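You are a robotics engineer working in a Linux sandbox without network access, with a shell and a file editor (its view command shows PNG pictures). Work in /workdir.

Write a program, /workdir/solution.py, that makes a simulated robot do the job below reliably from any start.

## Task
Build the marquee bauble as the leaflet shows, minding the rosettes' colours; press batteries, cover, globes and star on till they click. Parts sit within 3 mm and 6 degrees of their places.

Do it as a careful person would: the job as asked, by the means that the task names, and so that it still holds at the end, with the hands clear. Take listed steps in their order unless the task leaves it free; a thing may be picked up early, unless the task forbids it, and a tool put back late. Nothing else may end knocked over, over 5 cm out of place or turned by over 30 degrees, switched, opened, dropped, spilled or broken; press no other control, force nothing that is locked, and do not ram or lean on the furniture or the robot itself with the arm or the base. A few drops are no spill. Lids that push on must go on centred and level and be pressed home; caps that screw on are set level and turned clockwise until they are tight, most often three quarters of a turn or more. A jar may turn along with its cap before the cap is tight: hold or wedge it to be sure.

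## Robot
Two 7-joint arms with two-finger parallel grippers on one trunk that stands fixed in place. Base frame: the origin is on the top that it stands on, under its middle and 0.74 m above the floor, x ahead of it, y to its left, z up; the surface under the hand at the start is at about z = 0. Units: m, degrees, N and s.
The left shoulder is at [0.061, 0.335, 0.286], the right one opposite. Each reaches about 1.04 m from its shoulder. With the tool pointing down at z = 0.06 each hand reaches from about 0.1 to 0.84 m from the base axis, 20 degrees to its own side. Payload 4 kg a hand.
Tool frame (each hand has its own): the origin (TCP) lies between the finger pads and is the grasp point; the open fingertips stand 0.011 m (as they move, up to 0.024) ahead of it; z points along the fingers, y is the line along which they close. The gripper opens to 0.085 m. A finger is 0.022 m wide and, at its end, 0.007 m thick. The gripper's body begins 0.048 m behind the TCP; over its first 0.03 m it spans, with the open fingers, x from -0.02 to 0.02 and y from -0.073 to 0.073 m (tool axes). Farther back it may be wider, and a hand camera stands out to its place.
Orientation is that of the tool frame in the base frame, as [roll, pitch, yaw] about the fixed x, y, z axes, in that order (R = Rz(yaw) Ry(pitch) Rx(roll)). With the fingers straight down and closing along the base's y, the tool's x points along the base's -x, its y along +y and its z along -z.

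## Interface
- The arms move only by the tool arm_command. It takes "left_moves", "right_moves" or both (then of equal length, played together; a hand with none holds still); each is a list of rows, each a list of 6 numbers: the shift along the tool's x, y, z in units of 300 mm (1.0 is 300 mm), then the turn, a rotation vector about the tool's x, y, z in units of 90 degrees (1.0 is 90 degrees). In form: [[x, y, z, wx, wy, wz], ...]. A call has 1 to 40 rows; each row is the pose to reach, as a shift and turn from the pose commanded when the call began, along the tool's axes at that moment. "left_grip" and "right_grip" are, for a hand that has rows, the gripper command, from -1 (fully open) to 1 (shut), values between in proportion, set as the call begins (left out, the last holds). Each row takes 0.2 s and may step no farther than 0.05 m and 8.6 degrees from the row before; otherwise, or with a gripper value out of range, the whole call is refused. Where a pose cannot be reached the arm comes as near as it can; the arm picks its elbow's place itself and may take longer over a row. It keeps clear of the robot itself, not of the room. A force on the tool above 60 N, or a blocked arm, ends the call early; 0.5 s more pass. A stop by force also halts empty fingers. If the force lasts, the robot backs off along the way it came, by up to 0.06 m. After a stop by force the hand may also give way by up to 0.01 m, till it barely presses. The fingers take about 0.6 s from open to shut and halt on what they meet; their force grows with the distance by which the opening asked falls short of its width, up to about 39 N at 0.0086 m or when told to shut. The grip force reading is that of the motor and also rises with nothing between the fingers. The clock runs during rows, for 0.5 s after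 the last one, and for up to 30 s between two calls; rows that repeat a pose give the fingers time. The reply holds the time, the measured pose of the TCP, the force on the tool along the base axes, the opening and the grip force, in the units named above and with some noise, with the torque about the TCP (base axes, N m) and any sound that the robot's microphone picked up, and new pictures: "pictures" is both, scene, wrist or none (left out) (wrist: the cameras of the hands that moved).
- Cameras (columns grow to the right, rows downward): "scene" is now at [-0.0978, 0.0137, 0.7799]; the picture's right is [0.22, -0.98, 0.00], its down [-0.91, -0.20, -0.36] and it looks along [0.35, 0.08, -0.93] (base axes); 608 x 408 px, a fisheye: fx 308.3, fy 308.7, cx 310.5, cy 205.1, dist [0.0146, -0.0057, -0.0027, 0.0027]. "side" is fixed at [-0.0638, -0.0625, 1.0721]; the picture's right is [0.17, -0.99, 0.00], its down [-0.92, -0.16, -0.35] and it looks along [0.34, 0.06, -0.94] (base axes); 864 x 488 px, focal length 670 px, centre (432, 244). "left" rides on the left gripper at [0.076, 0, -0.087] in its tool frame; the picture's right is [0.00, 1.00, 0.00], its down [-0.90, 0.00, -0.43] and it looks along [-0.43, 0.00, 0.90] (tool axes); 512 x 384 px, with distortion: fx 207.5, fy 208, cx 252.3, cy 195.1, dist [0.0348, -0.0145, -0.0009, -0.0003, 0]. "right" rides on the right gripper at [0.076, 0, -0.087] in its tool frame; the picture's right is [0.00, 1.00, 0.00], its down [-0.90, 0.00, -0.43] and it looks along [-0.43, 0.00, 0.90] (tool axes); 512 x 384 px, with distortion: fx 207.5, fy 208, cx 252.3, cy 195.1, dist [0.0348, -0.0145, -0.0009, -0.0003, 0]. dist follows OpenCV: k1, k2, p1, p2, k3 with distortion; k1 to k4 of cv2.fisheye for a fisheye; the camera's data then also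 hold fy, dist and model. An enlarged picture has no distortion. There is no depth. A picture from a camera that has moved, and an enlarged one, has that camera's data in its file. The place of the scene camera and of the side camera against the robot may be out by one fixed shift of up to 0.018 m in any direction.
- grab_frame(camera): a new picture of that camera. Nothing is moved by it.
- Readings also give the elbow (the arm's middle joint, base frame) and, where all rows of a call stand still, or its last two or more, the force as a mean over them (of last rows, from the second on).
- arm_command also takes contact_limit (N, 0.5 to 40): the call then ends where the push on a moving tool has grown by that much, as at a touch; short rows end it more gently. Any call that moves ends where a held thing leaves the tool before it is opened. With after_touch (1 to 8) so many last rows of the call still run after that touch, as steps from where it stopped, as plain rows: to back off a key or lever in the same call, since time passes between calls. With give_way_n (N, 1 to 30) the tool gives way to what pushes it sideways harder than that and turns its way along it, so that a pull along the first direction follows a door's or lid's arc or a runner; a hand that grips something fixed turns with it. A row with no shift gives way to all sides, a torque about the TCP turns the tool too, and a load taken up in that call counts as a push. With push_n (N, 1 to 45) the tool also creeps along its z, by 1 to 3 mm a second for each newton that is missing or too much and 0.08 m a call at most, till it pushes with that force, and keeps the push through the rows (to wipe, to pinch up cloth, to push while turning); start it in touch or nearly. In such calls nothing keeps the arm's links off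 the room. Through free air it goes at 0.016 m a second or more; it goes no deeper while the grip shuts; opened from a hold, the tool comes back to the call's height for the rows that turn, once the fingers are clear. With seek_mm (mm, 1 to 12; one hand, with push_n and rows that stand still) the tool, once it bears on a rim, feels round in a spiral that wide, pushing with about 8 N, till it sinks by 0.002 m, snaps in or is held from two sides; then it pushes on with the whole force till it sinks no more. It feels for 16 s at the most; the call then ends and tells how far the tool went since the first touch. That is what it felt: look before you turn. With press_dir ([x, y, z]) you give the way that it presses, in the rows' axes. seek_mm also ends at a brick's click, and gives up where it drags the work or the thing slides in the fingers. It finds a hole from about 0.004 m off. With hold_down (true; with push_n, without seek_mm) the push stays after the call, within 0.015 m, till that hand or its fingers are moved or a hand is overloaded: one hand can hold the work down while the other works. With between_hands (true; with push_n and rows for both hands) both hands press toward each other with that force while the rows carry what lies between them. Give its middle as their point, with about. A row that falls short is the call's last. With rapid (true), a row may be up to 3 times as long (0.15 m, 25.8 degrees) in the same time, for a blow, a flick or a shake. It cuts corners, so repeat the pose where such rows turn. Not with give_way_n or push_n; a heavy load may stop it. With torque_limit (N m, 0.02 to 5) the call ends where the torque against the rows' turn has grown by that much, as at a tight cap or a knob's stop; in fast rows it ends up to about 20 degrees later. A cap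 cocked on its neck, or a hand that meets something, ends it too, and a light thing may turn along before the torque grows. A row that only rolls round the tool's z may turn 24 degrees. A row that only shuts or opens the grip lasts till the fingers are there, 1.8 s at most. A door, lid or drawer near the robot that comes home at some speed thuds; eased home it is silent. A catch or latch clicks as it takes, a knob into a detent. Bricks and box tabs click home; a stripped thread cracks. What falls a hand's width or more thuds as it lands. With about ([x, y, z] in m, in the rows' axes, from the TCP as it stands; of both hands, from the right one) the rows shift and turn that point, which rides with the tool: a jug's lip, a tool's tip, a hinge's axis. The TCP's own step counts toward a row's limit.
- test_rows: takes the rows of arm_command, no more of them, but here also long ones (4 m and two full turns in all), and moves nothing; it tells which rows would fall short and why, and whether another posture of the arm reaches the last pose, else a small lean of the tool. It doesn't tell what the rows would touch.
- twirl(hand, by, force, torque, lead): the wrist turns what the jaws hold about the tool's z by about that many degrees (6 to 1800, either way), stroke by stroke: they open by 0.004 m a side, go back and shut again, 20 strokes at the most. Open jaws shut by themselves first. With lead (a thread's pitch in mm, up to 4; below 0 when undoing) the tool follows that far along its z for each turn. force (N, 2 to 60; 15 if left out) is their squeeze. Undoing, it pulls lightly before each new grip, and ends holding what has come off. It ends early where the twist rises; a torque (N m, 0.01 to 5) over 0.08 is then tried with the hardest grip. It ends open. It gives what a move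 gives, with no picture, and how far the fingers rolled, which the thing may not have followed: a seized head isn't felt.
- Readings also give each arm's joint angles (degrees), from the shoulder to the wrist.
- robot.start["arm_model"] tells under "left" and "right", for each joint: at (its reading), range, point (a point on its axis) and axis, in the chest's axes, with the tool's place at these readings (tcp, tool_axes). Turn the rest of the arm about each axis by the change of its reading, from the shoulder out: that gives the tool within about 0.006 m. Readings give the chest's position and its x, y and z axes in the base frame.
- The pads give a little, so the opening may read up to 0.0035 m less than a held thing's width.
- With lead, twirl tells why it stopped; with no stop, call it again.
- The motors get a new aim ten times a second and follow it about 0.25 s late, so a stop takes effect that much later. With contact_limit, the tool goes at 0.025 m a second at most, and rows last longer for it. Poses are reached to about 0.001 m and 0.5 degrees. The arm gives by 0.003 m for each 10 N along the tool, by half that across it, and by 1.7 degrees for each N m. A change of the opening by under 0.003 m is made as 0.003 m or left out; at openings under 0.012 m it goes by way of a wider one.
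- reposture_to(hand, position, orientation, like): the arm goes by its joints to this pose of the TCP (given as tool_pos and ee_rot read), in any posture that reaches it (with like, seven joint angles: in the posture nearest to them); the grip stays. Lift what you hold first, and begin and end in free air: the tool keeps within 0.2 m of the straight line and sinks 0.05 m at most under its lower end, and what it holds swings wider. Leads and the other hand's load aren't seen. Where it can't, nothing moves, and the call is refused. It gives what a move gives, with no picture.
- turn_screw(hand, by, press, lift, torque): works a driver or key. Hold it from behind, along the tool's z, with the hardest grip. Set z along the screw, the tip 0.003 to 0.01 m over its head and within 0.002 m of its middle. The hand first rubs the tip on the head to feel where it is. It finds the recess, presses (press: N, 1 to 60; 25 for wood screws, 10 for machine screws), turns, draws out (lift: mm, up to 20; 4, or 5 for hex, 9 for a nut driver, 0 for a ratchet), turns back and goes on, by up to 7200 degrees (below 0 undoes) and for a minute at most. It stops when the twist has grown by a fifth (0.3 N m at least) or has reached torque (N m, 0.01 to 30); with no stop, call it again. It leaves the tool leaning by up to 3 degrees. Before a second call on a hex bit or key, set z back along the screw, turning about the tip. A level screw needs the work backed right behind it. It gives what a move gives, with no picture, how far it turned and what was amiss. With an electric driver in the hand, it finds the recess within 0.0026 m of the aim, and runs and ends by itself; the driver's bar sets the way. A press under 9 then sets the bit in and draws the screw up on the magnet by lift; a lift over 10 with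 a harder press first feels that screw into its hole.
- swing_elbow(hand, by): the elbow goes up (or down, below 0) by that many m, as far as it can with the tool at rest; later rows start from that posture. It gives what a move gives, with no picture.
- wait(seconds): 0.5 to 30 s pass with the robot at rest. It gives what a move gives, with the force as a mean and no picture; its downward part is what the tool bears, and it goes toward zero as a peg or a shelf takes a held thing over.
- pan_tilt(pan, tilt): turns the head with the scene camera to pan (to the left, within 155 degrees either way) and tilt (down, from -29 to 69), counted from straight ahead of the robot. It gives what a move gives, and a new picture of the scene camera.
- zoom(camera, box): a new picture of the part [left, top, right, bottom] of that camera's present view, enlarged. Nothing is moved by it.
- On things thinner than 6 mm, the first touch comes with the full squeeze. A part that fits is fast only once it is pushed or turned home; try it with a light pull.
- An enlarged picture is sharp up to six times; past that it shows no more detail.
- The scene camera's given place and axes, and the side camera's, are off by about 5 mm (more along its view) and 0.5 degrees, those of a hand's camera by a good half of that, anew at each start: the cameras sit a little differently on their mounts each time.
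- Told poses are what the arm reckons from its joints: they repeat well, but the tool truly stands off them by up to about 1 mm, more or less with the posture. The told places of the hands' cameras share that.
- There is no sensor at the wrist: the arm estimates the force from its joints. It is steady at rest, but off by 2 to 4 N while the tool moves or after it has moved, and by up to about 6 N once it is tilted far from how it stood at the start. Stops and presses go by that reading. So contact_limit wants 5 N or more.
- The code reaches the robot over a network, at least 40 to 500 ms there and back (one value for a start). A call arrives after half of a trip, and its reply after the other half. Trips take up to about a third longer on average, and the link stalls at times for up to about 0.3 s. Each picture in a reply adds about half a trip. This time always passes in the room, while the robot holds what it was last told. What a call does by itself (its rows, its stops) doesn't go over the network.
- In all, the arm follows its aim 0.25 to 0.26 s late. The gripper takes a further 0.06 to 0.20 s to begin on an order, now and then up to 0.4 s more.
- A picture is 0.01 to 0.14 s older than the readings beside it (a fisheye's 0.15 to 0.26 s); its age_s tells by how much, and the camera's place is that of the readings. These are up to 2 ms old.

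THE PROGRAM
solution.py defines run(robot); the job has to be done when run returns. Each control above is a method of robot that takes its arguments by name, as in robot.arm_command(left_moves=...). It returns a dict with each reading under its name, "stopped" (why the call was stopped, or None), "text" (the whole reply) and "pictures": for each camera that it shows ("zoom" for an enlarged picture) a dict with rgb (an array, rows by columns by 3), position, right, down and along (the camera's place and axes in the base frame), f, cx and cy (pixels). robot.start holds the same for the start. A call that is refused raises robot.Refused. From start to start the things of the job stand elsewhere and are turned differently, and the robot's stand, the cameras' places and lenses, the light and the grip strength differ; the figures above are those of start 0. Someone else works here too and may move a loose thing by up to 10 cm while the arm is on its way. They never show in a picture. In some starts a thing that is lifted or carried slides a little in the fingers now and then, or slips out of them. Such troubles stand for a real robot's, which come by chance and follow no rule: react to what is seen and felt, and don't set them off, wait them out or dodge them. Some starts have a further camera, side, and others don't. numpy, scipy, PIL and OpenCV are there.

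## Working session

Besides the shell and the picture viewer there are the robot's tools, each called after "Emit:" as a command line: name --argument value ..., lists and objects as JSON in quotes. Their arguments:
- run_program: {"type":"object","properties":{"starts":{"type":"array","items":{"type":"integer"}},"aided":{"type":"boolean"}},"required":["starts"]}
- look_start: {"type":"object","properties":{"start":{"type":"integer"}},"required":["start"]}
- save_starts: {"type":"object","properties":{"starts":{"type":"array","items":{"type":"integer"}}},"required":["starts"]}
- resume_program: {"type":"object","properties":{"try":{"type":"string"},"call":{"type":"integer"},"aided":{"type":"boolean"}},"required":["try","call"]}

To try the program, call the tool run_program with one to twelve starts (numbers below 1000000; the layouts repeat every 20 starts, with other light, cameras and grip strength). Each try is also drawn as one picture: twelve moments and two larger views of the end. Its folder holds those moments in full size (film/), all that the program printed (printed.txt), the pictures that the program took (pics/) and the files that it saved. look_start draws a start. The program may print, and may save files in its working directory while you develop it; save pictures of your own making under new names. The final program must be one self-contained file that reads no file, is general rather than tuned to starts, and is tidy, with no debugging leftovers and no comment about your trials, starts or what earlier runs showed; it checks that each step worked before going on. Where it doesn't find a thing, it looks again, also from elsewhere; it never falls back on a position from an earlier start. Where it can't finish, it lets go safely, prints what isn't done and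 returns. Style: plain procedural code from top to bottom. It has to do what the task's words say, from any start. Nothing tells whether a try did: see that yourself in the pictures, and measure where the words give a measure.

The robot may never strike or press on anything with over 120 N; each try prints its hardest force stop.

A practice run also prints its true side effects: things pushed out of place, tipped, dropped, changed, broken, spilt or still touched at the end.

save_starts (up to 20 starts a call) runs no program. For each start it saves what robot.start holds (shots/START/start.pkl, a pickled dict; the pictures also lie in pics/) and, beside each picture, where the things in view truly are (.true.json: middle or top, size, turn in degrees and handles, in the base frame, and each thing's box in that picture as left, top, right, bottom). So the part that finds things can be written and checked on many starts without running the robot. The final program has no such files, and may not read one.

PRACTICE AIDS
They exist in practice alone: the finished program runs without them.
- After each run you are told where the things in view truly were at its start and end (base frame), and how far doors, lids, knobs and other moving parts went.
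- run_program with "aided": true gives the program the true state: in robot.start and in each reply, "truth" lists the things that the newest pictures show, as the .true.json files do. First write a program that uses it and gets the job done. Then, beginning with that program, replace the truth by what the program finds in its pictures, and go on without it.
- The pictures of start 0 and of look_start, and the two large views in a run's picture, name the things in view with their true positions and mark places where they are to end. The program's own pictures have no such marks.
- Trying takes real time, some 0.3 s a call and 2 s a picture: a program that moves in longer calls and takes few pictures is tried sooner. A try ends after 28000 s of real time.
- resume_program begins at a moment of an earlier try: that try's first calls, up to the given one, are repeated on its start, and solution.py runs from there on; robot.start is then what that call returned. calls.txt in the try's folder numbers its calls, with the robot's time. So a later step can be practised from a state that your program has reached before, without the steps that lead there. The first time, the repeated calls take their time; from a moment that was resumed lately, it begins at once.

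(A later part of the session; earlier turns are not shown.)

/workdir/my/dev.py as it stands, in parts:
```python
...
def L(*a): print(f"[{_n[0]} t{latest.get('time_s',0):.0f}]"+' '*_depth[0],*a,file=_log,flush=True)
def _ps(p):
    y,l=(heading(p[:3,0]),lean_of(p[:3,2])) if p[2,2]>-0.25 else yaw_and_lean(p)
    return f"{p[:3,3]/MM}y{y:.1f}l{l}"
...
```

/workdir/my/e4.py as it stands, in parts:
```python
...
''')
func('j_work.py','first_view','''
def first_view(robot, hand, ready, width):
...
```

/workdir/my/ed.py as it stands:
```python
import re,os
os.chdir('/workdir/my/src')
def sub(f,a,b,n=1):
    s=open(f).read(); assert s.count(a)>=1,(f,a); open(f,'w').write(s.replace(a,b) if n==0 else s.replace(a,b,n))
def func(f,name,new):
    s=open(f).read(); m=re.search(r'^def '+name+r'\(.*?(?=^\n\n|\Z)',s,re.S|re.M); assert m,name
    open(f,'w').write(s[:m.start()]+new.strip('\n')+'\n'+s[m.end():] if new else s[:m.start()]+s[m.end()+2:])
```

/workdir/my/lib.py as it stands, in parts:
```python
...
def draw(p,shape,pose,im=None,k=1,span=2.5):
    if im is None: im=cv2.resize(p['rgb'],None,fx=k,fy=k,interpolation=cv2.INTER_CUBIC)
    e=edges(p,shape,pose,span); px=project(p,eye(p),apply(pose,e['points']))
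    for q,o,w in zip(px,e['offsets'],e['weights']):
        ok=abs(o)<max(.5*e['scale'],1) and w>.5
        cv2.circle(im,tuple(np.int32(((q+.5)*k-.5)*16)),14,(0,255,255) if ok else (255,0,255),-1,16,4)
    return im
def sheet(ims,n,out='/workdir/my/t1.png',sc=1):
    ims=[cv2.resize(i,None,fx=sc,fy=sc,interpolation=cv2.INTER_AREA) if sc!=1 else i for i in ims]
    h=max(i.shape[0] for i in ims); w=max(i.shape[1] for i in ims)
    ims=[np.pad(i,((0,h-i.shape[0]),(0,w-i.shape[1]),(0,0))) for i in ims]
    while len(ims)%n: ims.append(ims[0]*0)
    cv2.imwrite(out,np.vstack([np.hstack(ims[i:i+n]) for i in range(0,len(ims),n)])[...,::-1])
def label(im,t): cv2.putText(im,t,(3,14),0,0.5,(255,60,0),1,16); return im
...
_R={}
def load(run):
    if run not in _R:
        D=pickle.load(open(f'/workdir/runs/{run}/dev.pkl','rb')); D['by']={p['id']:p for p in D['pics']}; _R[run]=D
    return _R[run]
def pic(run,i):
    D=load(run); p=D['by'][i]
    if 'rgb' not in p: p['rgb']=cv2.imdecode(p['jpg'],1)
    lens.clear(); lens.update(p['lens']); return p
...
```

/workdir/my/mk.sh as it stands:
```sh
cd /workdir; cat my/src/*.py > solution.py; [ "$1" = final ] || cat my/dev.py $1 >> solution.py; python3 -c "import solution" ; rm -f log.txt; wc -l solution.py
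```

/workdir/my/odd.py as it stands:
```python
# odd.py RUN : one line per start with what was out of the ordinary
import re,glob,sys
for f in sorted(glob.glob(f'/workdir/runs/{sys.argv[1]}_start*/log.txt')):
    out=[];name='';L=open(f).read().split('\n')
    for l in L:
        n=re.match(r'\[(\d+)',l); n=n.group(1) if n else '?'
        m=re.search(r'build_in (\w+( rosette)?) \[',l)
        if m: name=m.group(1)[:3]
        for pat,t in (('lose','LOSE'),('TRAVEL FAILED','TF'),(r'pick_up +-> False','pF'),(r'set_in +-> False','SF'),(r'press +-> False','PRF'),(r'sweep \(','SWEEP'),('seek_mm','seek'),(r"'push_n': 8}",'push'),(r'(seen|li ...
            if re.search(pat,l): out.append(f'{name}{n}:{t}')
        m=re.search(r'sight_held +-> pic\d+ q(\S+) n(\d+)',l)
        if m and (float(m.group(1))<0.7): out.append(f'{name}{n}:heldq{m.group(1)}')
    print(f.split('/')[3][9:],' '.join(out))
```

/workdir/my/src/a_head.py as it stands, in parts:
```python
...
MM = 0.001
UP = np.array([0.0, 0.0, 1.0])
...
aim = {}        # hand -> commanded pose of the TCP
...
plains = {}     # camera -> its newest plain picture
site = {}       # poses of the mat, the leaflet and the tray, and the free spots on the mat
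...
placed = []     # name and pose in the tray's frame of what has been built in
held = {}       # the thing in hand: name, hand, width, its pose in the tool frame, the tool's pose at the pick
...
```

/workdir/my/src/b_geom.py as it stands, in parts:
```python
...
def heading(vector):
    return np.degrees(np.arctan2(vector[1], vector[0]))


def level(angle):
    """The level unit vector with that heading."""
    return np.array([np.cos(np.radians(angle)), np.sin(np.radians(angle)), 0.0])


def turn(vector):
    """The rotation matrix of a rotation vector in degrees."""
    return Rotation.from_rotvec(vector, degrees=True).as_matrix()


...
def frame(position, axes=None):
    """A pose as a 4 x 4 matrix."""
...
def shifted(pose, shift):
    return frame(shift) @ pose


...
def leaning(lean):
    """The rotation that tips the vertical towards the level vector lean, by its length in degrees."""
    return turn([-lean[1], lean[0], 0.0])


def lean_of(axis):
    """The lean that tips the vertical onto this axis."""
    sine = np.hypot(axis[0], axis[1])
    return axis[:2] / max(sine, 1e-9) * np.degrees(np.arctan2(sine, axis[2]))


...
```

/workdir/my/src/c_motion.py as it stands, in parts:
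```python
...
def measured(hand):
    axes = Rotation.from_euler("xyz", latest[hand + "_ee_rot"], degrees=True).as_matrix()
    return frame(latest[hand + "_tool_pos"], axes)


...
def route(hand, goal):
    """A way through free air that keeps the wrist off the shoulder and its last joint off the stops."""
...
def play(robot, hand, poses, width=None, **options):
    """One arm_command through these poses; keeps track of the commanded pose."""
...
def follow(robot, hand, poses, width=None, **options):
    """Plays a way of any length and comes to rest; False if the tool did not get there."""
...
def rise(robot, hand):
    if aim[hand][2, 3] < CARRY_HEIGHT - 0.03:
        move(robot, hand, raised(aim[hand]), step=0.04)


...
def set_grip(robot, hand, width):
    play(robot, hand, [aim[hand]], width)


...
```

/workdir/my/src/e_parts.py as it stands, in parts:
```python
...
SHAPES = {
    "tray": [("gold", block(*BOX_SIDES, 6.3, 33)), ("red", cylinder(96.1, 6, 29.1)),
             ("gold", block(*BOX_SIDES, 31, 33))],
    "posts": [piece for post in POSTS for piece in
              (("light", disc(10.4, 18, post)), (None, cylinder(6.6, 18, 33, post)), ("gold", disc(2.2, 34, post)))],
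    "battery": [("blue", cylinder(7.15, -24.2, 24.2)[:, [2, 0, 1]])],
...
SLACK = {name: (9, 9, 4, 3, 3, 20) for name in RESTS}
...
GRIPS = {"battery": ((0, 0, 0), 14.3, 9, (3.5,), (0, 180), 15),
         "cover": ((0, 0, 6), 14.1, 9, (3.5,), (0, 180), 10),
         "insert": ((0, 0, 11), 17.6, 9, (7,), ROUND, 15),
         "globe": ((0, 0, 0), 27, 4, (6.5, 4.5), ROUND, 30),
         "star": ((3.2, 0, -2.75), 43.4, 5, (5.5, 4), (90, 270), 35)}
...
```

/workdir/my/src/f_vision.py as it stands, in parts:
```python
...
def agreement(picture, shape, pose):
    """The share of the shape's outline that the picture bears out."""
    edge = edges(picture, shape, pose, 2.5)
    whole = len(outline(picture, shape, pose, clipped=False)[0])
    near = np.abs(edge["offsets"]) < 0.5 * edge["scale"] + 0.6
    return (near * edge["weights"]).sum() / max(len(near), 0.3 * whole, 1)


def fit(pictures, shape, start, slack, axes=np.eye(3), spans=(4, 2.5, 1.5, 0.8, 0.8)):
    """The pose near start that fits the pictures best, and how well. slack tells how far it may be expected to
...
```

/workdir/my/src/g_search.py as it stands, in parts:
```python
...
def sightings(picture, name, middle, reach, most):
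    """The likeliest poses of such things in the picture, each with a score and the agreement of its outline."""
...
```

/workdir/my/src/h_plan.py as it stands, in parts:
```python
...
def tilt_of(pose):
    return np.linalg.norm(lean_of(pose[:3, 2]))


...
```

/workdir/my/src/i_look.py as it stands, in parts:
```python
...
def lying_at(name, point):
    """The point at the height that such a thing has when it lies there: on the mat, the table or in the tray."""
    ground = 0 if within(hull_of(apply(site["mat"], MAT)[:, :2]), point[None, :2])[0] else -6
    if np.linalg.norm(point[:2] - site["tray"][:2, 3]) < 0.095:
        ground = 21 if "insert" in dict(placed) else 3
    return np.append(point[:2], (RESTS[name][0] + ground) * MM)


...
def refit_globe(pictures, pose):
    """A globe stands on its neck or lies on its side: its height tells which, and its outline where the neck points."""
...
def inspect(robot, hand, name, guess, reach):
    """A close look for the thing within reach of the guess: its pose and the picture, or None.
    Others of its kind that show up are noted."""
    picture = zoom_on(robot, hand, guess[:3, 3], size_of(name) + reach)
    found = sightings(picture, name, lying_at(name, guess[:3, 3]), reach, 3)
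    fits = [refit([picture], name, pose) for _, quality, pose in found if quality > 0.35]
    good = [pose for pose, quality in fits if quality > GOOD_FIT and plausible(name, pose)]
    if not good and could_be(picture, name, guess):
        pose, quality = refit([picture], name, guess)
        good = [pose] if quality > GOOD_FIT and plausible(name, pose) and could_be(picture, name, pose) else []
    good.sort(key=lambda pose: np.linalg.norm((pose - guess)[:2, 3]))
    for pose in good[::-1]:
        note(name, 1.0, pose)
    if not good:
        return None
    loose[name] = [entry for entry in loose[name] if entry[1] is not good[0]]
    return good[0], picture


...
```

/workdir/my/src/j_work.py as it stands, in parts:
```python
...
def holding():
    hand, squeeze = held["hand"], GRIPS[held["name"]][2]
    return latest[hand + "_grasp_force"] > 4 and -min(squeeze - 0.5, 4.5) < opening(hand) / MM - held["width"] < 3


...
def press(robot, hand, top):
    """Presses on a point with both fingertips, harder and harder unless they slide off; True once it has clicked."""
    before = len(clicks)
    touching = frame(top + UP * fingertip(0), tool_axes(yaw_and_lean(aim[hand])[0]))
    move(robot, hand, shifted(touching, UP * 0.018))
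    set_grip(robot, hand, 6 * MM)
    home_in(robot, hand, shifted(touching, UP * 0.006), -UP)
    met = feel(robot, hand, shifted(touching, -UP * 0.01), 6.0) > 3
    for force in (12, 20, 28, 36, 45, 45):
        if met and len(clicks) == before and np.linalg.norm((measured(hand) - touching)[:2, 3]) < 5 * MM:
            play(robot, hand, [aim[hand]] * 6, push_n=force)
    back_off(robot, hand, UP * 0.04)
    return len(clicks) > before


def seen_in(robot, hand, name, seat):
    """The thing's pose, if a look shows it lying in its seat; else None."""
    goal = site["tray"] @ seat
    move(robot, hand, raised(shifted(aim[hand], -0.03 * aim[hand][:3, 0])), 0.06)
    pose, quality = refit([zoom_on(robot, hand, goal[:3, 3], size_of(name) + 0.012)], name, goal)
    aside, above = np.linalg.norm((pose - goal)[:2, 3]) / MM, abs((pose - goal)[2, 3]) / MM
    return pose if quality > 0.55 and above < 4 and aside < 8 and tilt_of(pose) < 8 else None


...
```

```bash
cd /workdir/my; cat > e1.py <<'EOF'
from ed import *
func('i_look.py','refit','''
def refit(pictures, name, pose):
    """The best fit of the thing near the pose; if it fits badly, also as it would lie propped up on something."""
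    if name == "globe":
        return refit_globe(pictures, pose)
    best = fit(pictures, SHAPES[name], pose, SLACK[name])
    for lean, angle in itertools.product((15, 35, 55), range(0, 360, 45)):
        if best[1] < 0.78:
            start = frame(pose[:3, 3], leaning(lean * level(angle)) @ turn(UP * heading(pose[:3, 0])))
            other = fit(pictures, SHAPES[name], start, SLACK[name], spans=(5, 3, 1.5, 0.8))
            best = other if other[1] > best[1] + 0.02 else best
    return best
''')
EOF
python3 e1.py; cat > r1.py <<'EOF'
from lib import *
import time
r='018_start51'; D=load(r); site.update(D['site']); placed[:]=D['placed']; name='gold rosette'; ims=[]; got={}
def ps(p): return f"{p[:3,3]/MM} lean{lean_of(p[:3,2])}"
for i,g,reach in ((288,(347.7,-84.8),.04),(289,(347.7,-84.8),.13),(297,(339.8,-77.9),.04),(298,(339.8,-77.9),.13),(352,(349.8,-76.4),.04),(361,(339.8,-77.1),.04)):
    p=pic(r,i); t=time.time()
    for sc,q,pose in sightings(p,name,lying_at(name,np.array([*g,0])*MM),reach,3):
        b=refit([p],name,pose); print(i,f'{sc:.2f} {q:.2f}',ps(pose),'->',ps(b[0]),round(b[1],2),round(time.time()-t,1))
        if b[1]>got.get(i,(0,0))[1]: got[i]=b
    if i in got: ims.append(draw(p,SHAPES[name],got[i][0]))
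for a,b in ((361,366),(288,297),(297,288),(352,361)):
    P=[pic(r,a),pic(r,b)]; f=refit(P,name,got[a][0]); print(a,b,ps(f[0]),[round(agreement(p,SHAPES[name],f[0]),2) for p in P]); ims.append(draw(P[1],SHAPES[name],f[0]))
sheet(ims,5,sc=.5)
EOF
python3 r1.py
```

```text
288 0.22 0.36 [346.55 -76.46  36.15] lean[-0.06 -0.07] -> [343.43 -79.67  34.63] lean[-22.27 -27.12] 0.9 1.2
289 0.31 0.48 [346.74 -75.91  36.46] lean[-0.   -0.02] -> [343.73 -79.23  35.2 ] lean[-21.86 -28.36] 0.99 1.0
289 0.06 0.21 [464.91 -77.3   36.56] lean[-0.01  0.  ] -> [464.82 -77.34  36.63] lean[ 0.13 14.96] 0.26 2.2
297 0.30 0.44 [344.08 -78.41  36.39] lean[ 0.25 -0.01] -> [344.02 -79.15  35.72] lean[ 9.8  21.26] 0.79 0.7
298 0.43 0.62 [344.53 -77.64  36.47] lean[0.05 0.02] -> [343.9  -78.78  37.05] lean[ 4.9  33.75] 0.9 1.1
298 0.10 0.27 [463.4  -79.45  36.7 ] lean[0.05 0.05] -> [465.24 -79.54  37.  ] lean[55.5  -0.95] 0.38 2.3
298 0.08 0.25 [463.27 -54.17  36.53] lean[ 0.06 -0.01] -> [461.55 -54.59  36.23] lean[ 10.36 -10.9 ] 0.36 3.4
352 0.22 0.35 [346.23 -75.95  36.83] lean[-0.08  0.02] -> [343.6  -79.75  34.94] lean[-22.88 -26.7 ] 0.86 1.1
361 0.54 0.79 [343.89 -78.68  35.99] lean[ 4.22 23.92] -> [344.32 -78.69  34.12] lean[ 6.73 24.14] 0.86 0.2
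361 366 [343.59 -79.81  33.57] lean[-19.87 -25.99] [np.float64(0.82), np.float64(0.72)]
288 297 [343.43 -79.91  33.6 ] lean[-21.39 -27.72] [np.float64(0.89), np.float64(0.89)]
297 288 [343.36 -79.88  34.46] lean[-19.57 -27.04] [np.float64(0.85), np.float64(0.81)]
352 361 [343.6  -79.82  34.26] lean[-21.43 -28.27] [np.float64(0.92), np.float64(0.87)]
```

View /workdir/my/t1.png

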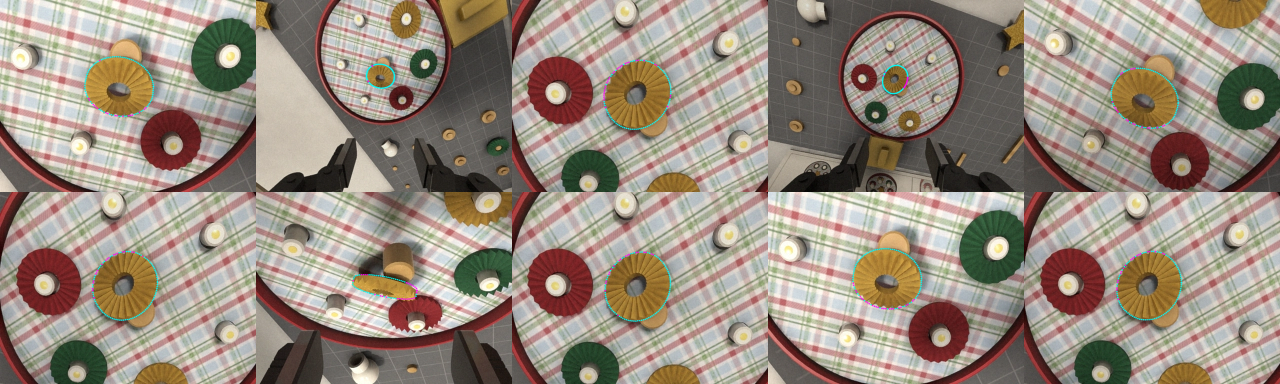

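```bash
cd /workdir/my; cat > e1.py <<'EOF'
from ed import *
sub('i_look.py','for _, quality, pose in found if quality > 0.35]','for _, quality, pose in found if quality > 0.25]')
sub('j_work.py','''        if met and len(clicks) == before and np.linalg.norm((measured(hand) - touching)[:2, 3]) < 5 * MM:
            play(robot, hand, [aim[hand]] * 6, push_n=force)
''','''        drift = (measured(hand) - touching)[:3, 3] * [1, 1, 0]
        if met and len(clicks) == before and np.linalg.norm(drift) < 5 * MM:
            play(robot, hand, [shifted(aim[hand], -drift)] * 6, push_n=force)
''')
sub('j_work.py','''    return pose if quality > 0.55 and above < 4 and aside < 8 and tilt_of(pose) < 8 else None''',
'''    askew = tilt_of(pose) > (20 if name == "star" else 8)
    return pose if quality > 0.55 and above < 4 and aside < 8 and not askew else None''')
EOF
python3 e1.py; ls; sed -n '278,290p' ../runs/018_start51/calls.txt | cut -c1-120; grep -h -E "^\[.*(press  ->|push_n': [1-4])" ../runs/018_start*/log.txt | grep -E "snap" | sed -E "s/.*push_n': ([0-9]+).*/\1/" | sort -n | uniq -c
```

```text
att.py
base.py
bx.py
cal.pkl
cal0.py
cal0_left.npy
cal0_right.npy
collect.py
dev.py
e1.py
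e2.py
e3.py
e4.py
ed.py
g1.py
g2.pkl
g2.py
g3.py
geo.py
lg.sh
lib.py
m1.png
m1.py
m2.png
m2.py
m3.png
m3.py
m4.py
mk.sh
mont.py
o0.txt
o1.txt
o2.txt
obs.pkl
odd.py
r1.py
sh.py
src
sv.pkl
t1.png
t2.png
t3.png
t_box.py
t_cal.py
t_cal2.py
t_cal3.py
t_cal4.py
t_find.py
t_find2.py
t_find3.py
t_gl.py
t_gl2.py
t_gl3.py
t_k.py
t_k2.py
t_shape.py
t_shape2.py
t_sv.py
t_x.py
t_y.py
t_y2.py
tile.py
v1.py
v2.py
v3.py
x_kin.py
x_look.py
x_star.py
278 393.0 s arm_command
279 393.3 s test_rows
280 395.6 s arm_command
281 396.8 s arm_command
282 397.1 s zoom
283 398.5 s arm_command
284 399.8 s arm_command
285 400.2 s test_rows
286 400.5 s test_rows
287 403.3 s arm_command
288 403.5 s zoom
289 404.1 s zoom
290 408.3 s arm_command
     40 12
     38 20
     18 28
```

```bash
cd /workdir/my; cat > x_drop.py <<'EOF'

# ======== development only: lets things fall on purpose, to practise the recovery
_rng=[None]; _dropped={}; _sw=swing
_CH={'battery':.5,'cover':.6,'insert':.6,'rosette':.35,'globe':.2,'star':.7}; _MAX={'rosette':2,'globe':2}
def swing(robot,hand,goal,width=None):
    if _rng[0] is None: _rng[0]=np.random.default_rng(int(abs(robot.start['left_tool_pos'][0])*1e5)+int(plains['scene']['rgb'].sum())%9973)
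    if held and held['hand']==hand and holding():
        kind=held['name'].split()[-1]; rise(robot,hand); way=route(hand,goal)
        near=np.linalg.norm((goal-site['tray'])[:2,3])<.2
        if near and len(way)>1 and np.linalg.norm((goal-aim[hand])[:3,3])>0.08 and _dropped.get(kind,0)<_MAX.get(kind,1) and _rng[0].random()<_CH[kind]:
            _dropped[kind]=_dropped.get(kind,0)+1; k=int(_rng[0].integers(len(way)//2,len(way)+1))
            follow(robot,hand,way[:k],rapid=True); held['lost at']=measured(hand); L('TESTDROP',held['name'],_ps(measured(hand)))
            follow(robot,hand,(way[k:k+1] or way[-1:]),(held['width']+25)*MM,rapid=True); set_grip(robot,hand,(held['width']-GRIPS[held['name']][2])*MM)
    return _sw(robot,hand,goal,width)
_bi=build_in
def build_in(robot,name,seat):
    if not _bi(robot,name,seat): L('GAVE UP',name); print('gave up',name)
    return True
EOF
sed -i "s/(('lose','LOSE'),/(('TESTDROP','DROP'),('GAVE UP','GAVEUP'),('lose','LOSE'),/; s/('left the tool|leaves the tool|slip','SLIP')/(r'\\\\]  {1,4}~ \\\\{\\\\}.*left the tool','SLIP')/" odd.py; python3 odd.py 018 | head -5; sh mk.sh my/x_drop.py
```

```text
40 red344:SLIP red347:LOSE red348:SF glo496:PRF glo606:push sta788:push
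41 glo636:push sta768:push
42 glo698:rp
43 
46 glo432:PRF glo528:rp sta795:unseen sta795:SF sta820:push
1557 solution.py
```

Emit:
run_program --starts '[60,62,64,65,67,70,72,75,78,79]' --aided true

```text
start 60: the program ran to its end; ended at 2326 s after 1470 calls; force stops 0; side effects: none; picture: runs/019_start60/film.png
truly, at the start (base frame, m): plaid insert middle [0.44, 0.363, 0.019], turned -140.0 degrees; paper rosette middle [0.477, -0.19, 0.016], turned -90.0 degrees; paper rosette middle [0.402, -0.265, 0.016], turned -90.0 degrees; paper rosette middle [0.477, -0.34, 0.016], turned -90.0 degrees; paper rosette middle [0.402, -0.34, 0.016], turned -90.0 degrees; paper rosette middle [0.477, -0.265, 0.016], turned -90.0 degrees; paper rosette middle [0.402, -0.19, 0.016], turned -90.0 degrees; light globe middle [0.368, -0.142, 0.019], turned 1.0 degrees; light globe middle [0.435, -0.438, 0.013], turned -112.0 degrees; light globe middle [0.252, -0.144, 0.019], turned -176.0 degrees; light globe middle [0.311, -0.408, 0.019], turned 171.0 degrees; light globe middle [0.302, -0.343, 0.019], turned -144.0 degrees; light globe middle [0.316, -0.195, 0.019], turned -78.0 degrees; glitter star middle [0.136, 0.206, 0.007], turned -148.0 degrees; battery middle [0.273, 0.32, 0.013], turned -90.0 degrees; battery middle [0.273, 0.23, 0.013], turned -90.0 degrees
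truly, at the end (base frame, m): plaid insert middle [0.359, -0.012, 0.029], turned 89.0 degrees; paper rosette middle [0.465, -0.143, 0.009], turned 169.0 degrees; paper rosette middle [0.41, -0.043, 0.024], turned -63.0 degrees; paper rosette middle [0.305, -0.041, 0.024], turned -46.0 degrees; paper rosette middle [0.357, -0.072, 0.024], turned -43.0 degrees; paper rosette middle [0.306, 0.019, 0.024], turned -56.0 degrees; paper rosette middle [0.411, 0.018, 0.024], turned -74.0 degrees; light globe middle [0.41, 0.017, 0.043], turned 127.0 degrees; light globe middle [0.358, 0.048, 0.043], turned 39.0 degrees; light globe middle [0.357, -0.072, 0.043], turned 157.0 degrees; light globe middle [0.306, 0.019, 0.043], turned -98.0 degrees; light globe middle [0.305, -0.041, 0.043], turned 171.0 degrees; light globe middle [0.409, -0.043, 0.043], turned -68.0 degrees; glitter star middle [0.357, -0.012, 0.046], turned 167.0 degrees; battery middle [0.497, -0.014, 0.023], turned -91.0 degrees; battery middle [0.538, 0.043, 0.007], turned -90.0 degrees
gave up battery
gave up cover
gave up red rosette
gave up star
The bauble is built.
t=2326 calls=1470 pics=274 cpu=466

start 62: the program ran to its end; ended at 4206 s after 3092 calls; force stops 0; side effects: none; picture: runs/019_start62/film.png
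truly, at the start (base frame, m): plaid insert middle [0.407, 0.211, 0.023], turned -90.0 degrees; paper rosette middle [0.477, -0.29, 0.016], turned -90.0 degrees; paper rosette middle [0.402, -0.365, 0.016], turned -90.0 degrees; paper rosette middle [0.477, -0.44, 0.016], turned -90.0 degrees; paper rosette middle [0.402, -0.44, 0.016], turned -90.0 degrees; paper rosette middle [0.477, -0.365, 0.016], turned -90.0 degrees; paper rosette middle [0.402, -0.29, 0.016], turned -90.0 degrees; light globe middle [0.252, -0.275, 0.019], turned -174.0 degrees; light globe middle [0.275, -0.399, 0.019], turned 3.0 degrees; light globe middle [0.415, -0.509, 0.019], turned 22.0 degrees; light globe middle [0.24, -0.327, 0.019], turned 68.0 degrees; light globe middle [0.31, -0.532, 0.012], turned -97.0 degrees; light globe middle [0.249, -0.471, 0.019], turned 142.0 degrees; glitter star middle [0.147, 0.132, 0.007], turned 96.0 degrees; battery middle [0.273, 0.22, 0.013], turned -90.0 degrees; battery middle [0.273, 0.13, 0.013], turned -90.0 degrees
truly, at the end (base frame, m): plaid insert middle [0.347, -0.127, 0.044], turned -91.0 degrees; paper rosette middle [0.478, -0.293, 0.016], turned -92.0 degrees; paper rosette middle [0.403, -0.368, 0.016], turned -93.0 degrees; paper rosette middle [0.477, -0.441, 0.016], turned -90.0 degrees; paper rosette middle [0.402, -0.441, 0.016], turned -90.0 degrees; paper rosette middle [0.477, -0.366, 0.016], turned -90.0 degrees; paper rosette middle [0.314, -0.256, 0.009], turned 137.0 degrees; light globe middle [0.252, -0.271, 0.018], turned 124.0 degrees; light globe middle [0.357, -0.059, 0.049], turned -92.0 degrees; light globe middle [0.43, -0.53, 0.012], turned -74.0 degrees; light globe middle [0.22, -0.312, 0.012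], turned 160.0 degrees; light globe middle [0.31, -0.532, 0.012], turned -97.0 degrees; light globe middle [0.387, 0.06, 0.022], turned -53.0 degrees; glitter star middle [0.53, -0.007, 0.013], turned 127.0 degrees; battery middle [0.465, -0.118, 0.023], turned -90.0 degrees; battery middle [0.491, -0.118, 0.023], turned -91.0 degrees
gave up insert
gave up gold rosette
gave up green rosette
gave up red rosette
gave up gold rosette
gave up green rosette
gave up red rosette
gave up globe
gave up globe
gave up globe
gave up globe
gave up globe
gave up globe
gave up star
The bauble is built.
t=4205 calls=3092 pics=733 cpu=547

start 64: the program ran to its end; ended at 1561 s after 1357 calls; force stops 0; side effects: none; picture: runs/019_start64/film.png
truly, at the start (base frame, m): plaid insert middle [0.446, 0.359, 0.019], turned 46.0 degrees; paper rosette middle [0.477, -0.19, 0.016], turned -90.0 degrees; paper rosette middle [0.402, -0.265, 0.016], turned -90.0 degrees; paper rosette middle [0.477, -0.34, 0.016], turned -90.0 degrees; paper rosette middle [0.402, -0.34, 0.016], turned -90.0 degrees; paper rosette middle [0.477, -0.265, 0.016], turned -90.0 degrees; paper rosette middle [0.402, -0.19, 0.016], turned -90.0 degrees; light globe middle [0.317, -0.272, 0.018], turned -57.0 degrees; light globe middle [0.359, -0.426, 0.013], turned -119.0 degrees; light globe middle [0.545, -0.328, 0.013], turned -26.0 degrees; light globe middle [0.215, -0.412, 0.012], turned 148.0 degrees; light globe middle [0.442, -0.398, 0.018], turned -108.0 degrees; light globe middle [0.294, -0.369, 0.018], turned -154.0 degrees; glitter star middle [0.115, 0.139, 0.007], turned -140.0 degrees; battery middle [0.273, 0.32, 0.013], turned -90.0 degrees; battery middle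 [0.273, 0.23, 0.013], turned -90.0 degrees
truly, at the end (base frame, m): plaid insert middle [0.353, -0.013, 0.029], turned -90.0 degrees; paper rosette middle [0.352, -0.073, 0.024], turned -96.0 degrees; paper rosette middle [0.404, -0.044, 0.024], turned -60.0 degrees; paper rosette middle [0.404, 0.016, 0.024], turned -179.0 degrees; paper rosette middle [0.353, 0.047, 0.024], turned -30.0 degrees; paper rosette middle [0.301, 0.017, 0.024], turned -42.0 degrees; paper rosette middle [0.302, -0.042, 0.024], turned -59.0 degrees; light globe middle [0.404, 0.017, 0.043], turned 22.0 degrees; light globe middle [0.301, 0.018, 0.043], turned -94.0 degrees; light globe middle [0.353, 0.047, 0.043], turned -31.0 degrees; light globe middle [0.352, -0.073, 0.043], turned -90.0 degrees; light globe middle [0.3, -0.042, 0.043], turned -20.0 degrees; light globe middle [0.404, -0.043, 0.043], turned -19.0 degrees; glitter star middle [0.355, -0.009, 0.046], turned 158.0 degrees; battery middle [0.467, -0.013, 0.023], turned -91.0 degrees; battery middle [0.492, -0.013, 0.023], turned -90.0 degrees
gave up star
The bauble is built.
t=1561 calls=1357 pics=205 cpu=243

start 65: the program ran to its end; ended at 1718 s after 1249 calls; force stops 0; side effects: none; picture: runs/019_start65/film.png
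truly, at the start (base frame, m): plaid insert middle [0.442, 0.269, 0.018], turned 60.0 degrees; paper rosette middle [0.477, -0.29, 0.016], turned -90.0 degrees; paper rosette middle [0.402, -0.365, 0.016], turned -90.0 degrees; paper rosette middle [0.477, -0.44, 0.016], turned -90.0 degrees; paper rosette middle [0.402, -0.44, 0.016], turned -90.0 degrees; paper rosette middle [0.477, -0.365, 0.016], turned -90.0 degrees; paper rosette middle [0.402, -0.29, 0.016], turned -90.0 degrees; light globe middle [0.542, -0.418, 0.012], turned 18.0 degrees; light globe middle [0.566, -0.506, 0.012], turned -50.0 degrees; light globe middle [0.249, -0.251, 0.018], turned -161.0 degrees; light globe middle [0.311, -0.354, 0.019], turned -1.0 degrees; light globe middle [0.22, -0.39, 0.012], turned 158.0 degrees; light globe middle [0.314, -0.255, 0.018], turned -49.0 degrees; glitter star middle [0.196, -0.036, 0.007], turned 136.0 degrees; battery middle [0.273, 0.22, 0.013], turned -90.0 degrees; battery middle [0.273, 0.13, 0.013], turned -90.0 degrees
truly, at the end (base frame, m): plaid insert middle [0.356, -0.118, 0.029], turned 90.0 degrees; paper rosette middle [0.357, -0.177, 0.024], turned -71.0 degrees; paper rosette middle [0.448, -0.168, 0.023], turned -74.0 degrees; paper rosette middle [0.305, -0.148, 0.024], turned -29.0 degrees; paper rosette middle [0.355, -0.057, 0.024], turned -46.0 degrees; paper rosette middle [0.408, -0.146, 0.024], turned -61.0 degrees; paper rosette middle [0.408, -0.087, 0.024], turned -61.0 degrees; light globe middle [0.355, -0.057, 0.043], turned 63.0 degrees; light globe middle [0.304, -0.087, 0.043], turned -7.0 degrees; light globe middle [0.356, -0.177, 0.043], turned 23.0 degrees; light globe middle [0.407, -0.087, 0.043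], turned 112.0 degrees; light globe middle [0.304, -0.147, 0.043], turned -116.0 degrees; light globe middle [0.408, -0.147, 0.043], turned -37.0 degrees; glitter star middle [0.357, -0.12, 0.046], turned 93.0 degrees; battery middle [0.495, -0.116, 0.023], turned -91.0 degrees; battery middle [0.47, -0.116, 0.023], turned 91.0 degrees
gave up green rosette
gave up star
The bauble is built.
t=1718 calls=1249 pics=221 cpu=320

start 67: the program ran to its end; ended at 1098 s after 961 calls; force stops 0; side effects: none; picture: runs/019_start67/film.png
truly, at the start (base frame, m): plaid insert middle [0.407, 0.486, 0.018], turned -2.0 degrees; paper rosette middle [0.477, -0.09, 0.016], turned -90.0 degrees; paper rosette middle [0.402, -0.165, 0.016], turned -90.0 degrees; paper rosette middle [0.477, -0.24, 0.016], turned -90.0 degrees; paper rosette middle [0.402, -0.24, 0.016], turned -90.0 degrees; paper rosette middle [0.477, -0.165, 0.016], turned -90.0 degrees; paper rosette middle [0.402, -0.09, 0.016], turned -90.0 degrees; light globe middle [0.251, -0.066, 0.018], turned 91.0 degrees; light globe middle [0.223, 0.046, 0.014], turned 163.0 degrees; light globe middle [0.324, -0.125, 0.018], turned 18.0 degrees; light globe middle [0.268, -0.159, 0.018], turned 47.0 degrees; light globe middle [0.268, -0.272, 0.018], turned 103.0 degrees; light globe middle [0.336, -0.299, 0.018], turned -67.0 degrees; glitter star middle [0.332, 0.321, 0.013], turned 49.0 degrees; battery middle [0.273, 0.42, 0.013], turned -90.0 degrees; battery middle [0.273, 0.33, 0.013], turned -90.0 degrees
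truly, at the end (base frame, m): plaid insert middle [0.349, 0.081, 0.029], turned -90.0 degrees; paper rosette middle [0.349, 0.141, 0.024], turned -52.0 degrees; paper rosette middle [0.4, 0.051, 0.024], turned -62.0 degrees; paper rosette middle [0.401, 0.111, 0.024], turned -49.0 degrees; paper rosette middle [0.349, 0.021, 0.024], turned -58.0 degrees; paper rosette middle [0.296, 0.11, 0.024], turned -57.0 degrees; paper rosette middle [0.297, 0.05, 0.024], turned -48.0 degrees; light globe middle [0.4, 0.11, 0.043], turned 36.0 degrees; light globe middle [0.296, 0.11, 0.043], turned -66.0 degrees; light globe middle [0.401, 0.05, 0.043], turned 23.0 degrees; light globe middle [0.349, 0.02, 0.043], turned -68.0 degrees; light globe middle [0.297, 0.05, 0.043], turned -54.0 degrees; light globe middle [0.348, 0.14, 0.043], turned 112.0 degrees; glitter star middle [0.347, 0.082, 0.038], turned 55.0 degrees; battery middle [0.463, 0.081, 0.023], turned -90.0 degrees; battery middle [0.488, 0.081, 0.023], turned -90.0 degrees
The bauble is built.
t=1098 calls=961 pics=148 cpu=152

start 70: the program ran to its end; ended at 1458 s after 1140 calls; force stops 0; side effects: none; picture: runs/019_start70/film.png
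truly, at the start (base frame, m): plaid insert middle [0.477, 0.34, 0.021], turned 66.0 degrees; paper rosette middle [0.477, -0.19, 0.016], turned -90.0 degrees; paper rosette middle [0.402, -0.265, 0.016], turned -90.0 degrees; paper rosette middle [0.477, -0.34, 0.016], turned -90.0 degrees; paper rosette middle [0.402, -0.34, 0.016], turned -90.0 degrees; paper rosette middle [0.477, -0.265, 0.016], turned -90.0 degrees; paper rosette middle [0.402, -0.19, 0.016], turned -90.0 degrees; light globe middle [0.296, -0.371, 0.019], turned -77.0 degrees; light globe middle [0.224, -0.4, 0.014], turned -172.0 degrees; light globe middle [0.216, -0.221, 0.013], turned 172.0 degrees; light globe middle [0.418, -0.43, 0.013], turned -79.0 degrees; light globe middle [0.203, -0.083, 0.012], turned -122.0 degrees; light globe middle [0.316, -0.298, 0.019], turned -145.0 degrees; glitter star middle [0.12, -0.006, 0.007], turned -35.0 degrees; battery middle [0.273, 0.32, 0.013], turned -90.0 degrees; battery middle [0.273, 0.23, 0.013], turned -90.0 degrees
truly, at the end (base frame, m): plaid insert middle [0.353, -0.012, 0.029], turned 89.0 degrees; paper rosette middle [0.351, -0.071, 0.024], turned -74.0 degrees; paper rosette middle [0.403, -0.042, 0.024], turned -62.0 degrees; paper rosette middle [0.299, -0.039, 0.024], turned -46.0 degrees; paper rosette middle [0.354, 0.049, 0.024], turned -44.0 degrees; paper rosette middle [0.3, 0.02, 0.024], turned -46.0 degrees; paper rosette middle [0.405, 0.018, 0.024], turned -73.0 degrees; light globe middle [0.404, 0.018, 0.043], turned -80.0 degrees; light globe middle [0.403, -0.042, 0.043], turned 71.0 degrees; light globe middle [0.299, -0.04, 0.043], turned 21.0 degrees; light globe middle [0.353, 0.049, 0.043], turned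 135.0 degrees; light globe middle [0.3, 0.02, 0.043], turned 56.0 degrees; light globe middle [0.35, -0.071, 0.043], turned -67.0 degrees; glitter star middle [0.351, -0.01, 0.038], turned 50.0 degrees; battery middle [0.491, -0.014, 0.023], turned -92.0 degrees; battery middle [0.466, -0.013, 0.023], turned -91.0 degrees
gave up cover
The bauble is built.
t=1458 calls=1140 pics=194 cpu=233

start 72: the program ran to its end; ended at 2574 s after 1871 calls; force stops 0; side effects: none; picture: runs/019_start72/film.png
truly, at the start (base frame, m): plaid insert middle [0.456, 0.325, 0.022], turned 89.0 degrees; paper rosette middle [0.477, -0.19, 0.016], turned -90.0 degrees; paper rosette middle [0.402, -0.265, 0.016], turned -90.0 degrees; paper rosette middle [0.477, -0.34, 0.016], turned -90.0 degrees; paper rosette middle [0.402, -0.34, 0.016], turned -90.0 degrees; paper rosette middle [0.477, -0.265, 0.016], turned -90.0 degrees; paper rosette middle [0.402, -0.19, 0.016], turned -90.0 degrees; light globe middle [0.349, -0.142, 0.019], turned -175.0 degrees; light globe middle [0.291, -0.157, 0.019], turned 120.0 degrees; light globe middle [0.374, -0.396, 0.019], turned -108.0 degrees; light globe middle [0.239, -0.227, 0.019], turned -105.0 degrees; light globe middle [0.549, -0.329, 0.012], turned -81.0 degrees; light globe middle [0.224, -0.361, 0.014], turned 149.0 degrees; glitter star middle [0.14, 0.032, 0.007], turned -130.0 degrees; battery middle [0.273, 0.32, 0.013], turned -90.0 degrees; battery middle [0.273, 0.23, 0.013], turned -90.0 degrees
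truly, at the end (base frame, m): plaid insert middle [0.394, 0.101, 0.038], turned 76.0 degrees; paper rosette middle [0.339, -0.056, 0.021], turned -158.0 degrees; paper rosette middle [0.395, -0.035, 0.021], turned 30.0 degrees; paper rosette middle [0.291, -0.017, 0.021], turned -67.0 degrees; paper rosette middle [0.403, -0.341, 0.016], turned -90.0 degrees; paper rosette middle [0.303, 0.044, 0.021], turned -117.0 degrees; paper rosette middle [0.351, -0.028, 0.013], turned -106.0 degrees; light globe middle [0.394, -0.035, 0.043], turned -50.0 degrees; light globe middle [0.338, -0.055, 0.043], turned -31.0 degrees; light globe middle [0.292, -0.017, 0.043], turned -34.0 degrees; light globe middle [0.303, 0.042, 0.043], turned 162.0 degrees; light globe middle [0.37, -0.134, 0.022], turned -70.0 degrees; light globe middle [0.398, -0.003, 0.022], turned 101.0 degrees; glitter star middle [0.324, -0.018, 0.029], turned -65.0 degrees; battery middle [0.461, -0.017, 0.023], turned -100.0 degrees; battery middle [0.486, -0.021, 0.023], turned -101.0 degrees
gave up cover
gave up insert
gave up gold rosette
gave up red rosette
gave up globe
gave up globe
gave up star
The bauble is built.
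t=2573 calls=1871 pics=429 cpu=647

start 75: the program ran to its end; ended at 1613 s after 1126 calls; force stops 0; side effects: none; picture: runs/019_start75/film.png
truly, at the start (base frame, m): plaid insert middle [0.418, 0.447, 0.02], turned 170.0 degrees; paper rosette middle [0.477, -0.09, 0.016], turned -90.0 degrees; paper rosette middle [0.402, -0.165, 0.016], turned -90.0 degrees; paper rosette middle [0.477, -0.24, 0.016], turned -90.0 degrees; paper rosette middle [0.402, -0.24, 0.016], turned -90.0 degrees; paper rosette middle [0.477, -0.165, 0.016], turned -90.0 degrees; paper rosette middle [0.402, -0.09, 0.016], turned -90.0 degrees; light globe middle [0.218, 0.027, 0.012], turned 131.0 degrees; light globe middle [0.345, -0.076, 0.018], turned -174.0 degrees; light globe middle [0.351, -0.274, 0.018], turned -18.0 degrees; light globe middle [0.541, -0.282, 0.013], turned -40.0 degrees; light globe middle [0.278, -0.212, 0.018], turned 17.0 degrees; light globe middle [0.274, -0.284, 0.018], turned 101.0 degrees; glitter star middle [0.173, 0.368, 0.007], turned -148.0 degrees; battery middle [0.273, 0.42, 0.013], turned -90.0 degrees; battery middle [0.273, 0.33, 0.013], turned -90.0 degrees
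truly, at the end (base frame, m): plaid insert middle [0.351, 0.087, 0.029], turned 90.0 degrees; paper rosette middle [0.35, 0.147, 0.024], turned -60.0 degrees; paper rosette middle [0.546, -0.067, 0.015], turned -79.0 degrees; paper rosette middle [0.299, 0.056, 0.024], turned -45.0 degrees; paper rosette middle [0.351, 0.027, 0.024], turned -68.0 degrees; paper rosette middle [0.402, 0.058, 0.024], turned -60.0 degrees; paper rosette middle [0.402, 0.118, 0.024], turned -75.0 degrees; light globe middle [0.298, 0.057, 0.043], turned -124.0 degrees; light globe middle [0.402, 0.057, 0.043], turned -22.0 degrees; light globe middle [0.349, 0.147, 0.043], turned -156.0 degrees; light globe middle [0.297, 0.117, 0.043], turned -16.0 degrees; light globe middle [0.401, 0.117, 0.043], turned -24.0 degrees; light globe middle [0.35, 0.027, 0.043], turned -66.0 degrees; glitter star middle [0.349, 0.085, 0.038], turned 127.0 degrees; battery middle [0.464, 0.088, 0.023], turned -90.0 degrees; battery middle [0.489, 0.088, 0.023], turned -90.0 degrees
gave up green rosette
The bauble is built.
t=1613 calls=1126 pics=191 cpu=479

start 78: the program ran to its end; ended at 1761 s after 1175 calls; force stops 0; side effects: none; picture: runs/019_start78/film.png
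truly, at the start (base frame, m): plaid insert middle [0.474, 0.349, 0.02], turned -14.0 degrees; paper rosette middle [0.477, -0.19, 0.016], turned -90.0 degrees; paper rosette middle [0.402, -0.265, 0.016], turned -90.0 degrees; paper rosette middle [0.477, -0.34, 0.016], turned -90.0 degrees; paper rosette middle [0.402, -0.34, 0.016], turned -90.0 degrees; paper rosette middle [0.477, -0.265, 0.016], turned -90.0 degrees; paper rosette middle [0.402, -0.19, 0.016], turned -90.0 degrees; light globe middle [0.266, -0.448, 0.012], turned -90.0 degrees; light globe middle [0.526, -0.289, 0.019], turned 111.0 degrees; light globe middle [0.403, -0.432, 0.013], turned -131.0 degrees; light globe middle [0.246, -0.316, 0.019], turned 121.0 degrees; light globe middle [0.264, -0.164, 0.019], turned -25.0 degrees; light globe middle [0.329, -0.454, 0.013], turned -60.0 degrees; glitter star middle [0.124, 0.227, 0.007], turned -88.0 degrees; battery middle [0.273, 0.32, 0.013], turned -90.0 degrees; battery middle [0.273, 0.23, 0.013], turned -90.0 degrees
truly, at the end (base frame, m): plaid insert middle [0.354, -0.017, 0.029], turned -92.0 degrees; paper rosette middle [0.35, -0.077, 0.024], turned -74.0 degrees; paper rosette middle [0.403, -0.049, 0.024], turned -63.0 degrees; paper rosette middle [0.3, -0.045, 0.024], turned -33.0 degrees; paper rosette middle [0.355, 0.043, 0.024], turned -33.0 degrees; paper rosette middle [0.302, 0.015, 0.024], turned -49.0 degrees; paper rosette middle [0.407, 0.011, 0.024], turned -74.0 degrees; light globe middle [0.3, -0.045, 0.043], turned 81.0 degrees; light globe middle [0.302, 0.014, 0.043], turned 35.0 degrees; light globe middle [0.355, 0.043, 0.043], turned -12.0 degrees; light globe middle [0.404, -0.049, 0.043],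 turned -25.0 degrees; light globe middle [0.406, 0.011, 0.043], turned -82.0 degrees; light globe middle [0.351, -0.077, 0.043], turned 61.0 degrees; glitter star middle [0.54, 0.063, 0.019], turned -113.0 degrees; battery middle [0.467, -0.021, 0.023], turned -91.0 degrees; battery middle [0.493, -0.022, 0.023], turned -93.0 degrees
gave up cover
gave up star
The bauble is built.
t=1761 calls=1175 pics=244 cpu=409

start 79: the program ran to its end; ended at 2143 s after 1235 calls; force stops 0; side effects: none; picture: runs/019_start79/film.png
truly, at the start (base frame, m): plaid insert middle [0.444, 0.371, 0.018], turned -84.0 degrees; paper rosette middle [0.477, -0.19, 0.016], turned -90.0 degrees; paper rosette middle [0.402, -0.265, 0.016], turned -90.0 degrees; paper rosette middle [0.477, -0.34, 0.016], turned -90.0 degrees; paper rosette middle [0.402, -0.34, 0.016], turned -90.0 degrees; paper rosette middle [0.477, -0.265, 0.016], turned -90.0 degrees; paper rosette middle [0.402, -0.19, 0.016], turned -90.0 degrees; light globe middle [0.302, -0.15, 0.019], turned -166.0 degrees; light globe middle [0.298, -0.284, 0.019], turned 176.0 degrees; light globe middle [0.52, -0.394, 0.019], turned -141.0 degrees; light globe middle [0.251, -0.255, 0.019], turned -25.0 degrees; light globe middle [0.438, -0.405, 0.019], turned 109.0 degrees; light globe middle [0.281, -0.457, 0.012], turned -84.0 degrees; glitter star middle [0.252, 0.131, 0.013], turned -113.0 degrees; battery middle [0.273, 0.32, 0.013], turned -90.0 degrees; battery middle [0.273, 0.23, 0.013], turned -90.0 degrees
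truly, at the end (base frame, m): plaid insert middle [0.351, -0.026, 0.029], turned -87.0 degrees; paper rosette middle [0.354, -0.086, 0.024], turned -71.0 degrees; paper rosette middle [0.404, -0.053, 0.024], turned -59.0 degrees; paper rosette middle [0.3, -0.059, 0.024], turned -44.0 degrees; paper rosette middle [0.346, 0.035, 0.024], turned -31.0 degrees; paper rosette middle [0.297, 0.001, 0.024], turned -44.0 degrees; paper rosette middle [0.401, 0.007, 0.024], turned -59.0 degrees; light globe middle [0.404, -0.052, 0.043], turned -21.0 degrees; light globe middle [0.354, -0.085, 0.043], turned -20.0 degrees; light globe middle [0.347, 0.035, 0.043], turned -20.0 degrees; light globe middle [0.401, 0.008, 0.043], turned 71.0 degrees; light globe middle [0.297, 0.002, 0.043], turned -4.0 degrees; light globe middle [0.3, -0.058, 0.043], turned -22.0 degrees; glitter star middle [0.353, -0.028, 0.046], turned 95.0 degrees; battery middle [0.465, -0.019, 0.023], turned -87.0 degrees; battery middle [0.49, -0.017, 0.023], turned -88.0 degrees
gave up cover
gave up star
The bauble is built.
t=2143 calls=1235 pics=235 cpu=428
```

```bash
cd /workdir/my; cat > dr.py <<'EOF'
from lib import *
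from lib import _R
import re
ims=[]; kinds=sys.argv[2].split(',')
for run in sorted(glob.glob(f'/workdir/runs/{sys.argv[1]}_start*')):
    r=run.split('/')[-1]; Ls=open(run+'/log.txt').read().split('\n'); res=[]
    for k,l in enumerate(Ls):
        m=re.match(r'\[(\d+).*TESTDROP (\w+( rosette)?)',l)
        if not m: continue
        end=next(x for x in Ls[k:] if 'build_in  ->' in x); ok='True' in end; n0,n1=int(m.group(1)),int(re.match(r'\[(\d+)',end).group(1))
        res.append(f"{m.group(2)}{n0}-{n1}{'' if ok else ':FAIL'}")
        if not ok and m.group(2).split()[-1] in kinds:
            D=load(r); pu=next(int(re.match(r'\[(\d+)',x).group(1)) for x in Ls[k:] if 'pick_up ' in x)
            ids=[p['id'] for p in D['pics'] if pu<p['id']<=n1 and p['camera']!='scene']
            T=[t for t in D['by'][ids[0]]['truth'] if m.group(2).split()[-1] in t['name']]
            for i in ids[:2]: ims.append(label(cv2.resize(pic(r,i)['rgb'],(307,230),interpolation=cv2.INTER_AREA),f'{r[-2:]}:{i} {m.group(2)}'))
    print(r[-2:],' '.join(res)); _R.clear()
if ims: sheet(ims,4)
EOF
python3 dr.py 019 cover,battery,insert
```

```text
60 battery45-95 cover251-312:FAIL green rosette393-427 red rosette444-514 globe1011-1087 globe1035-1087 star1174-1469:FAIL
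62 insert164-233:FAIL gold rosette260-405:FAIL gold rosette357-405:FAIL globe1286-1499:FAIL globe1328-1499:FAIL star3025-3092:FAIL
64 battery45-86 cover144-279 gold rosette360-399 red rosette445-480 globe704-746 globe839-931 star1057-1356:FAIL
65 battery83-135 insert200-232 green rosette281-315 red rosette332-365 globe653-715 globe869-941 star964-1248:FAIL
67 battery45-86 cover144-186 gold rosette325-361 red rosette407-450 globe491-554 globe800-892 star913-960
70 battery83-126 cover148-221:FAIL insert246-280 red rosette357-392 gold rosette410-444 globe664-729 globe746-806 star1076-1139
72 battery46-86 cover148-215:FAIL insert238-306:FAIL gold rosette375-534:FAIL gold rosette414-534:FAIL globe1001-1176:FAIL globe1072-1176:FAIL star1734-1870:FAIL
75 green rosette220-254 red rosette271-310 globe542-627 globe990-1064 star1087-1124
78 battery84-228 cover252-351:FAIL gold rosette507-551 globe733-775 globe853-914 star1060-1173:FAIL
79 battery46-89 cover147-213:FAIL globe495-560 globe632-695 star834-1234:FAIL
```

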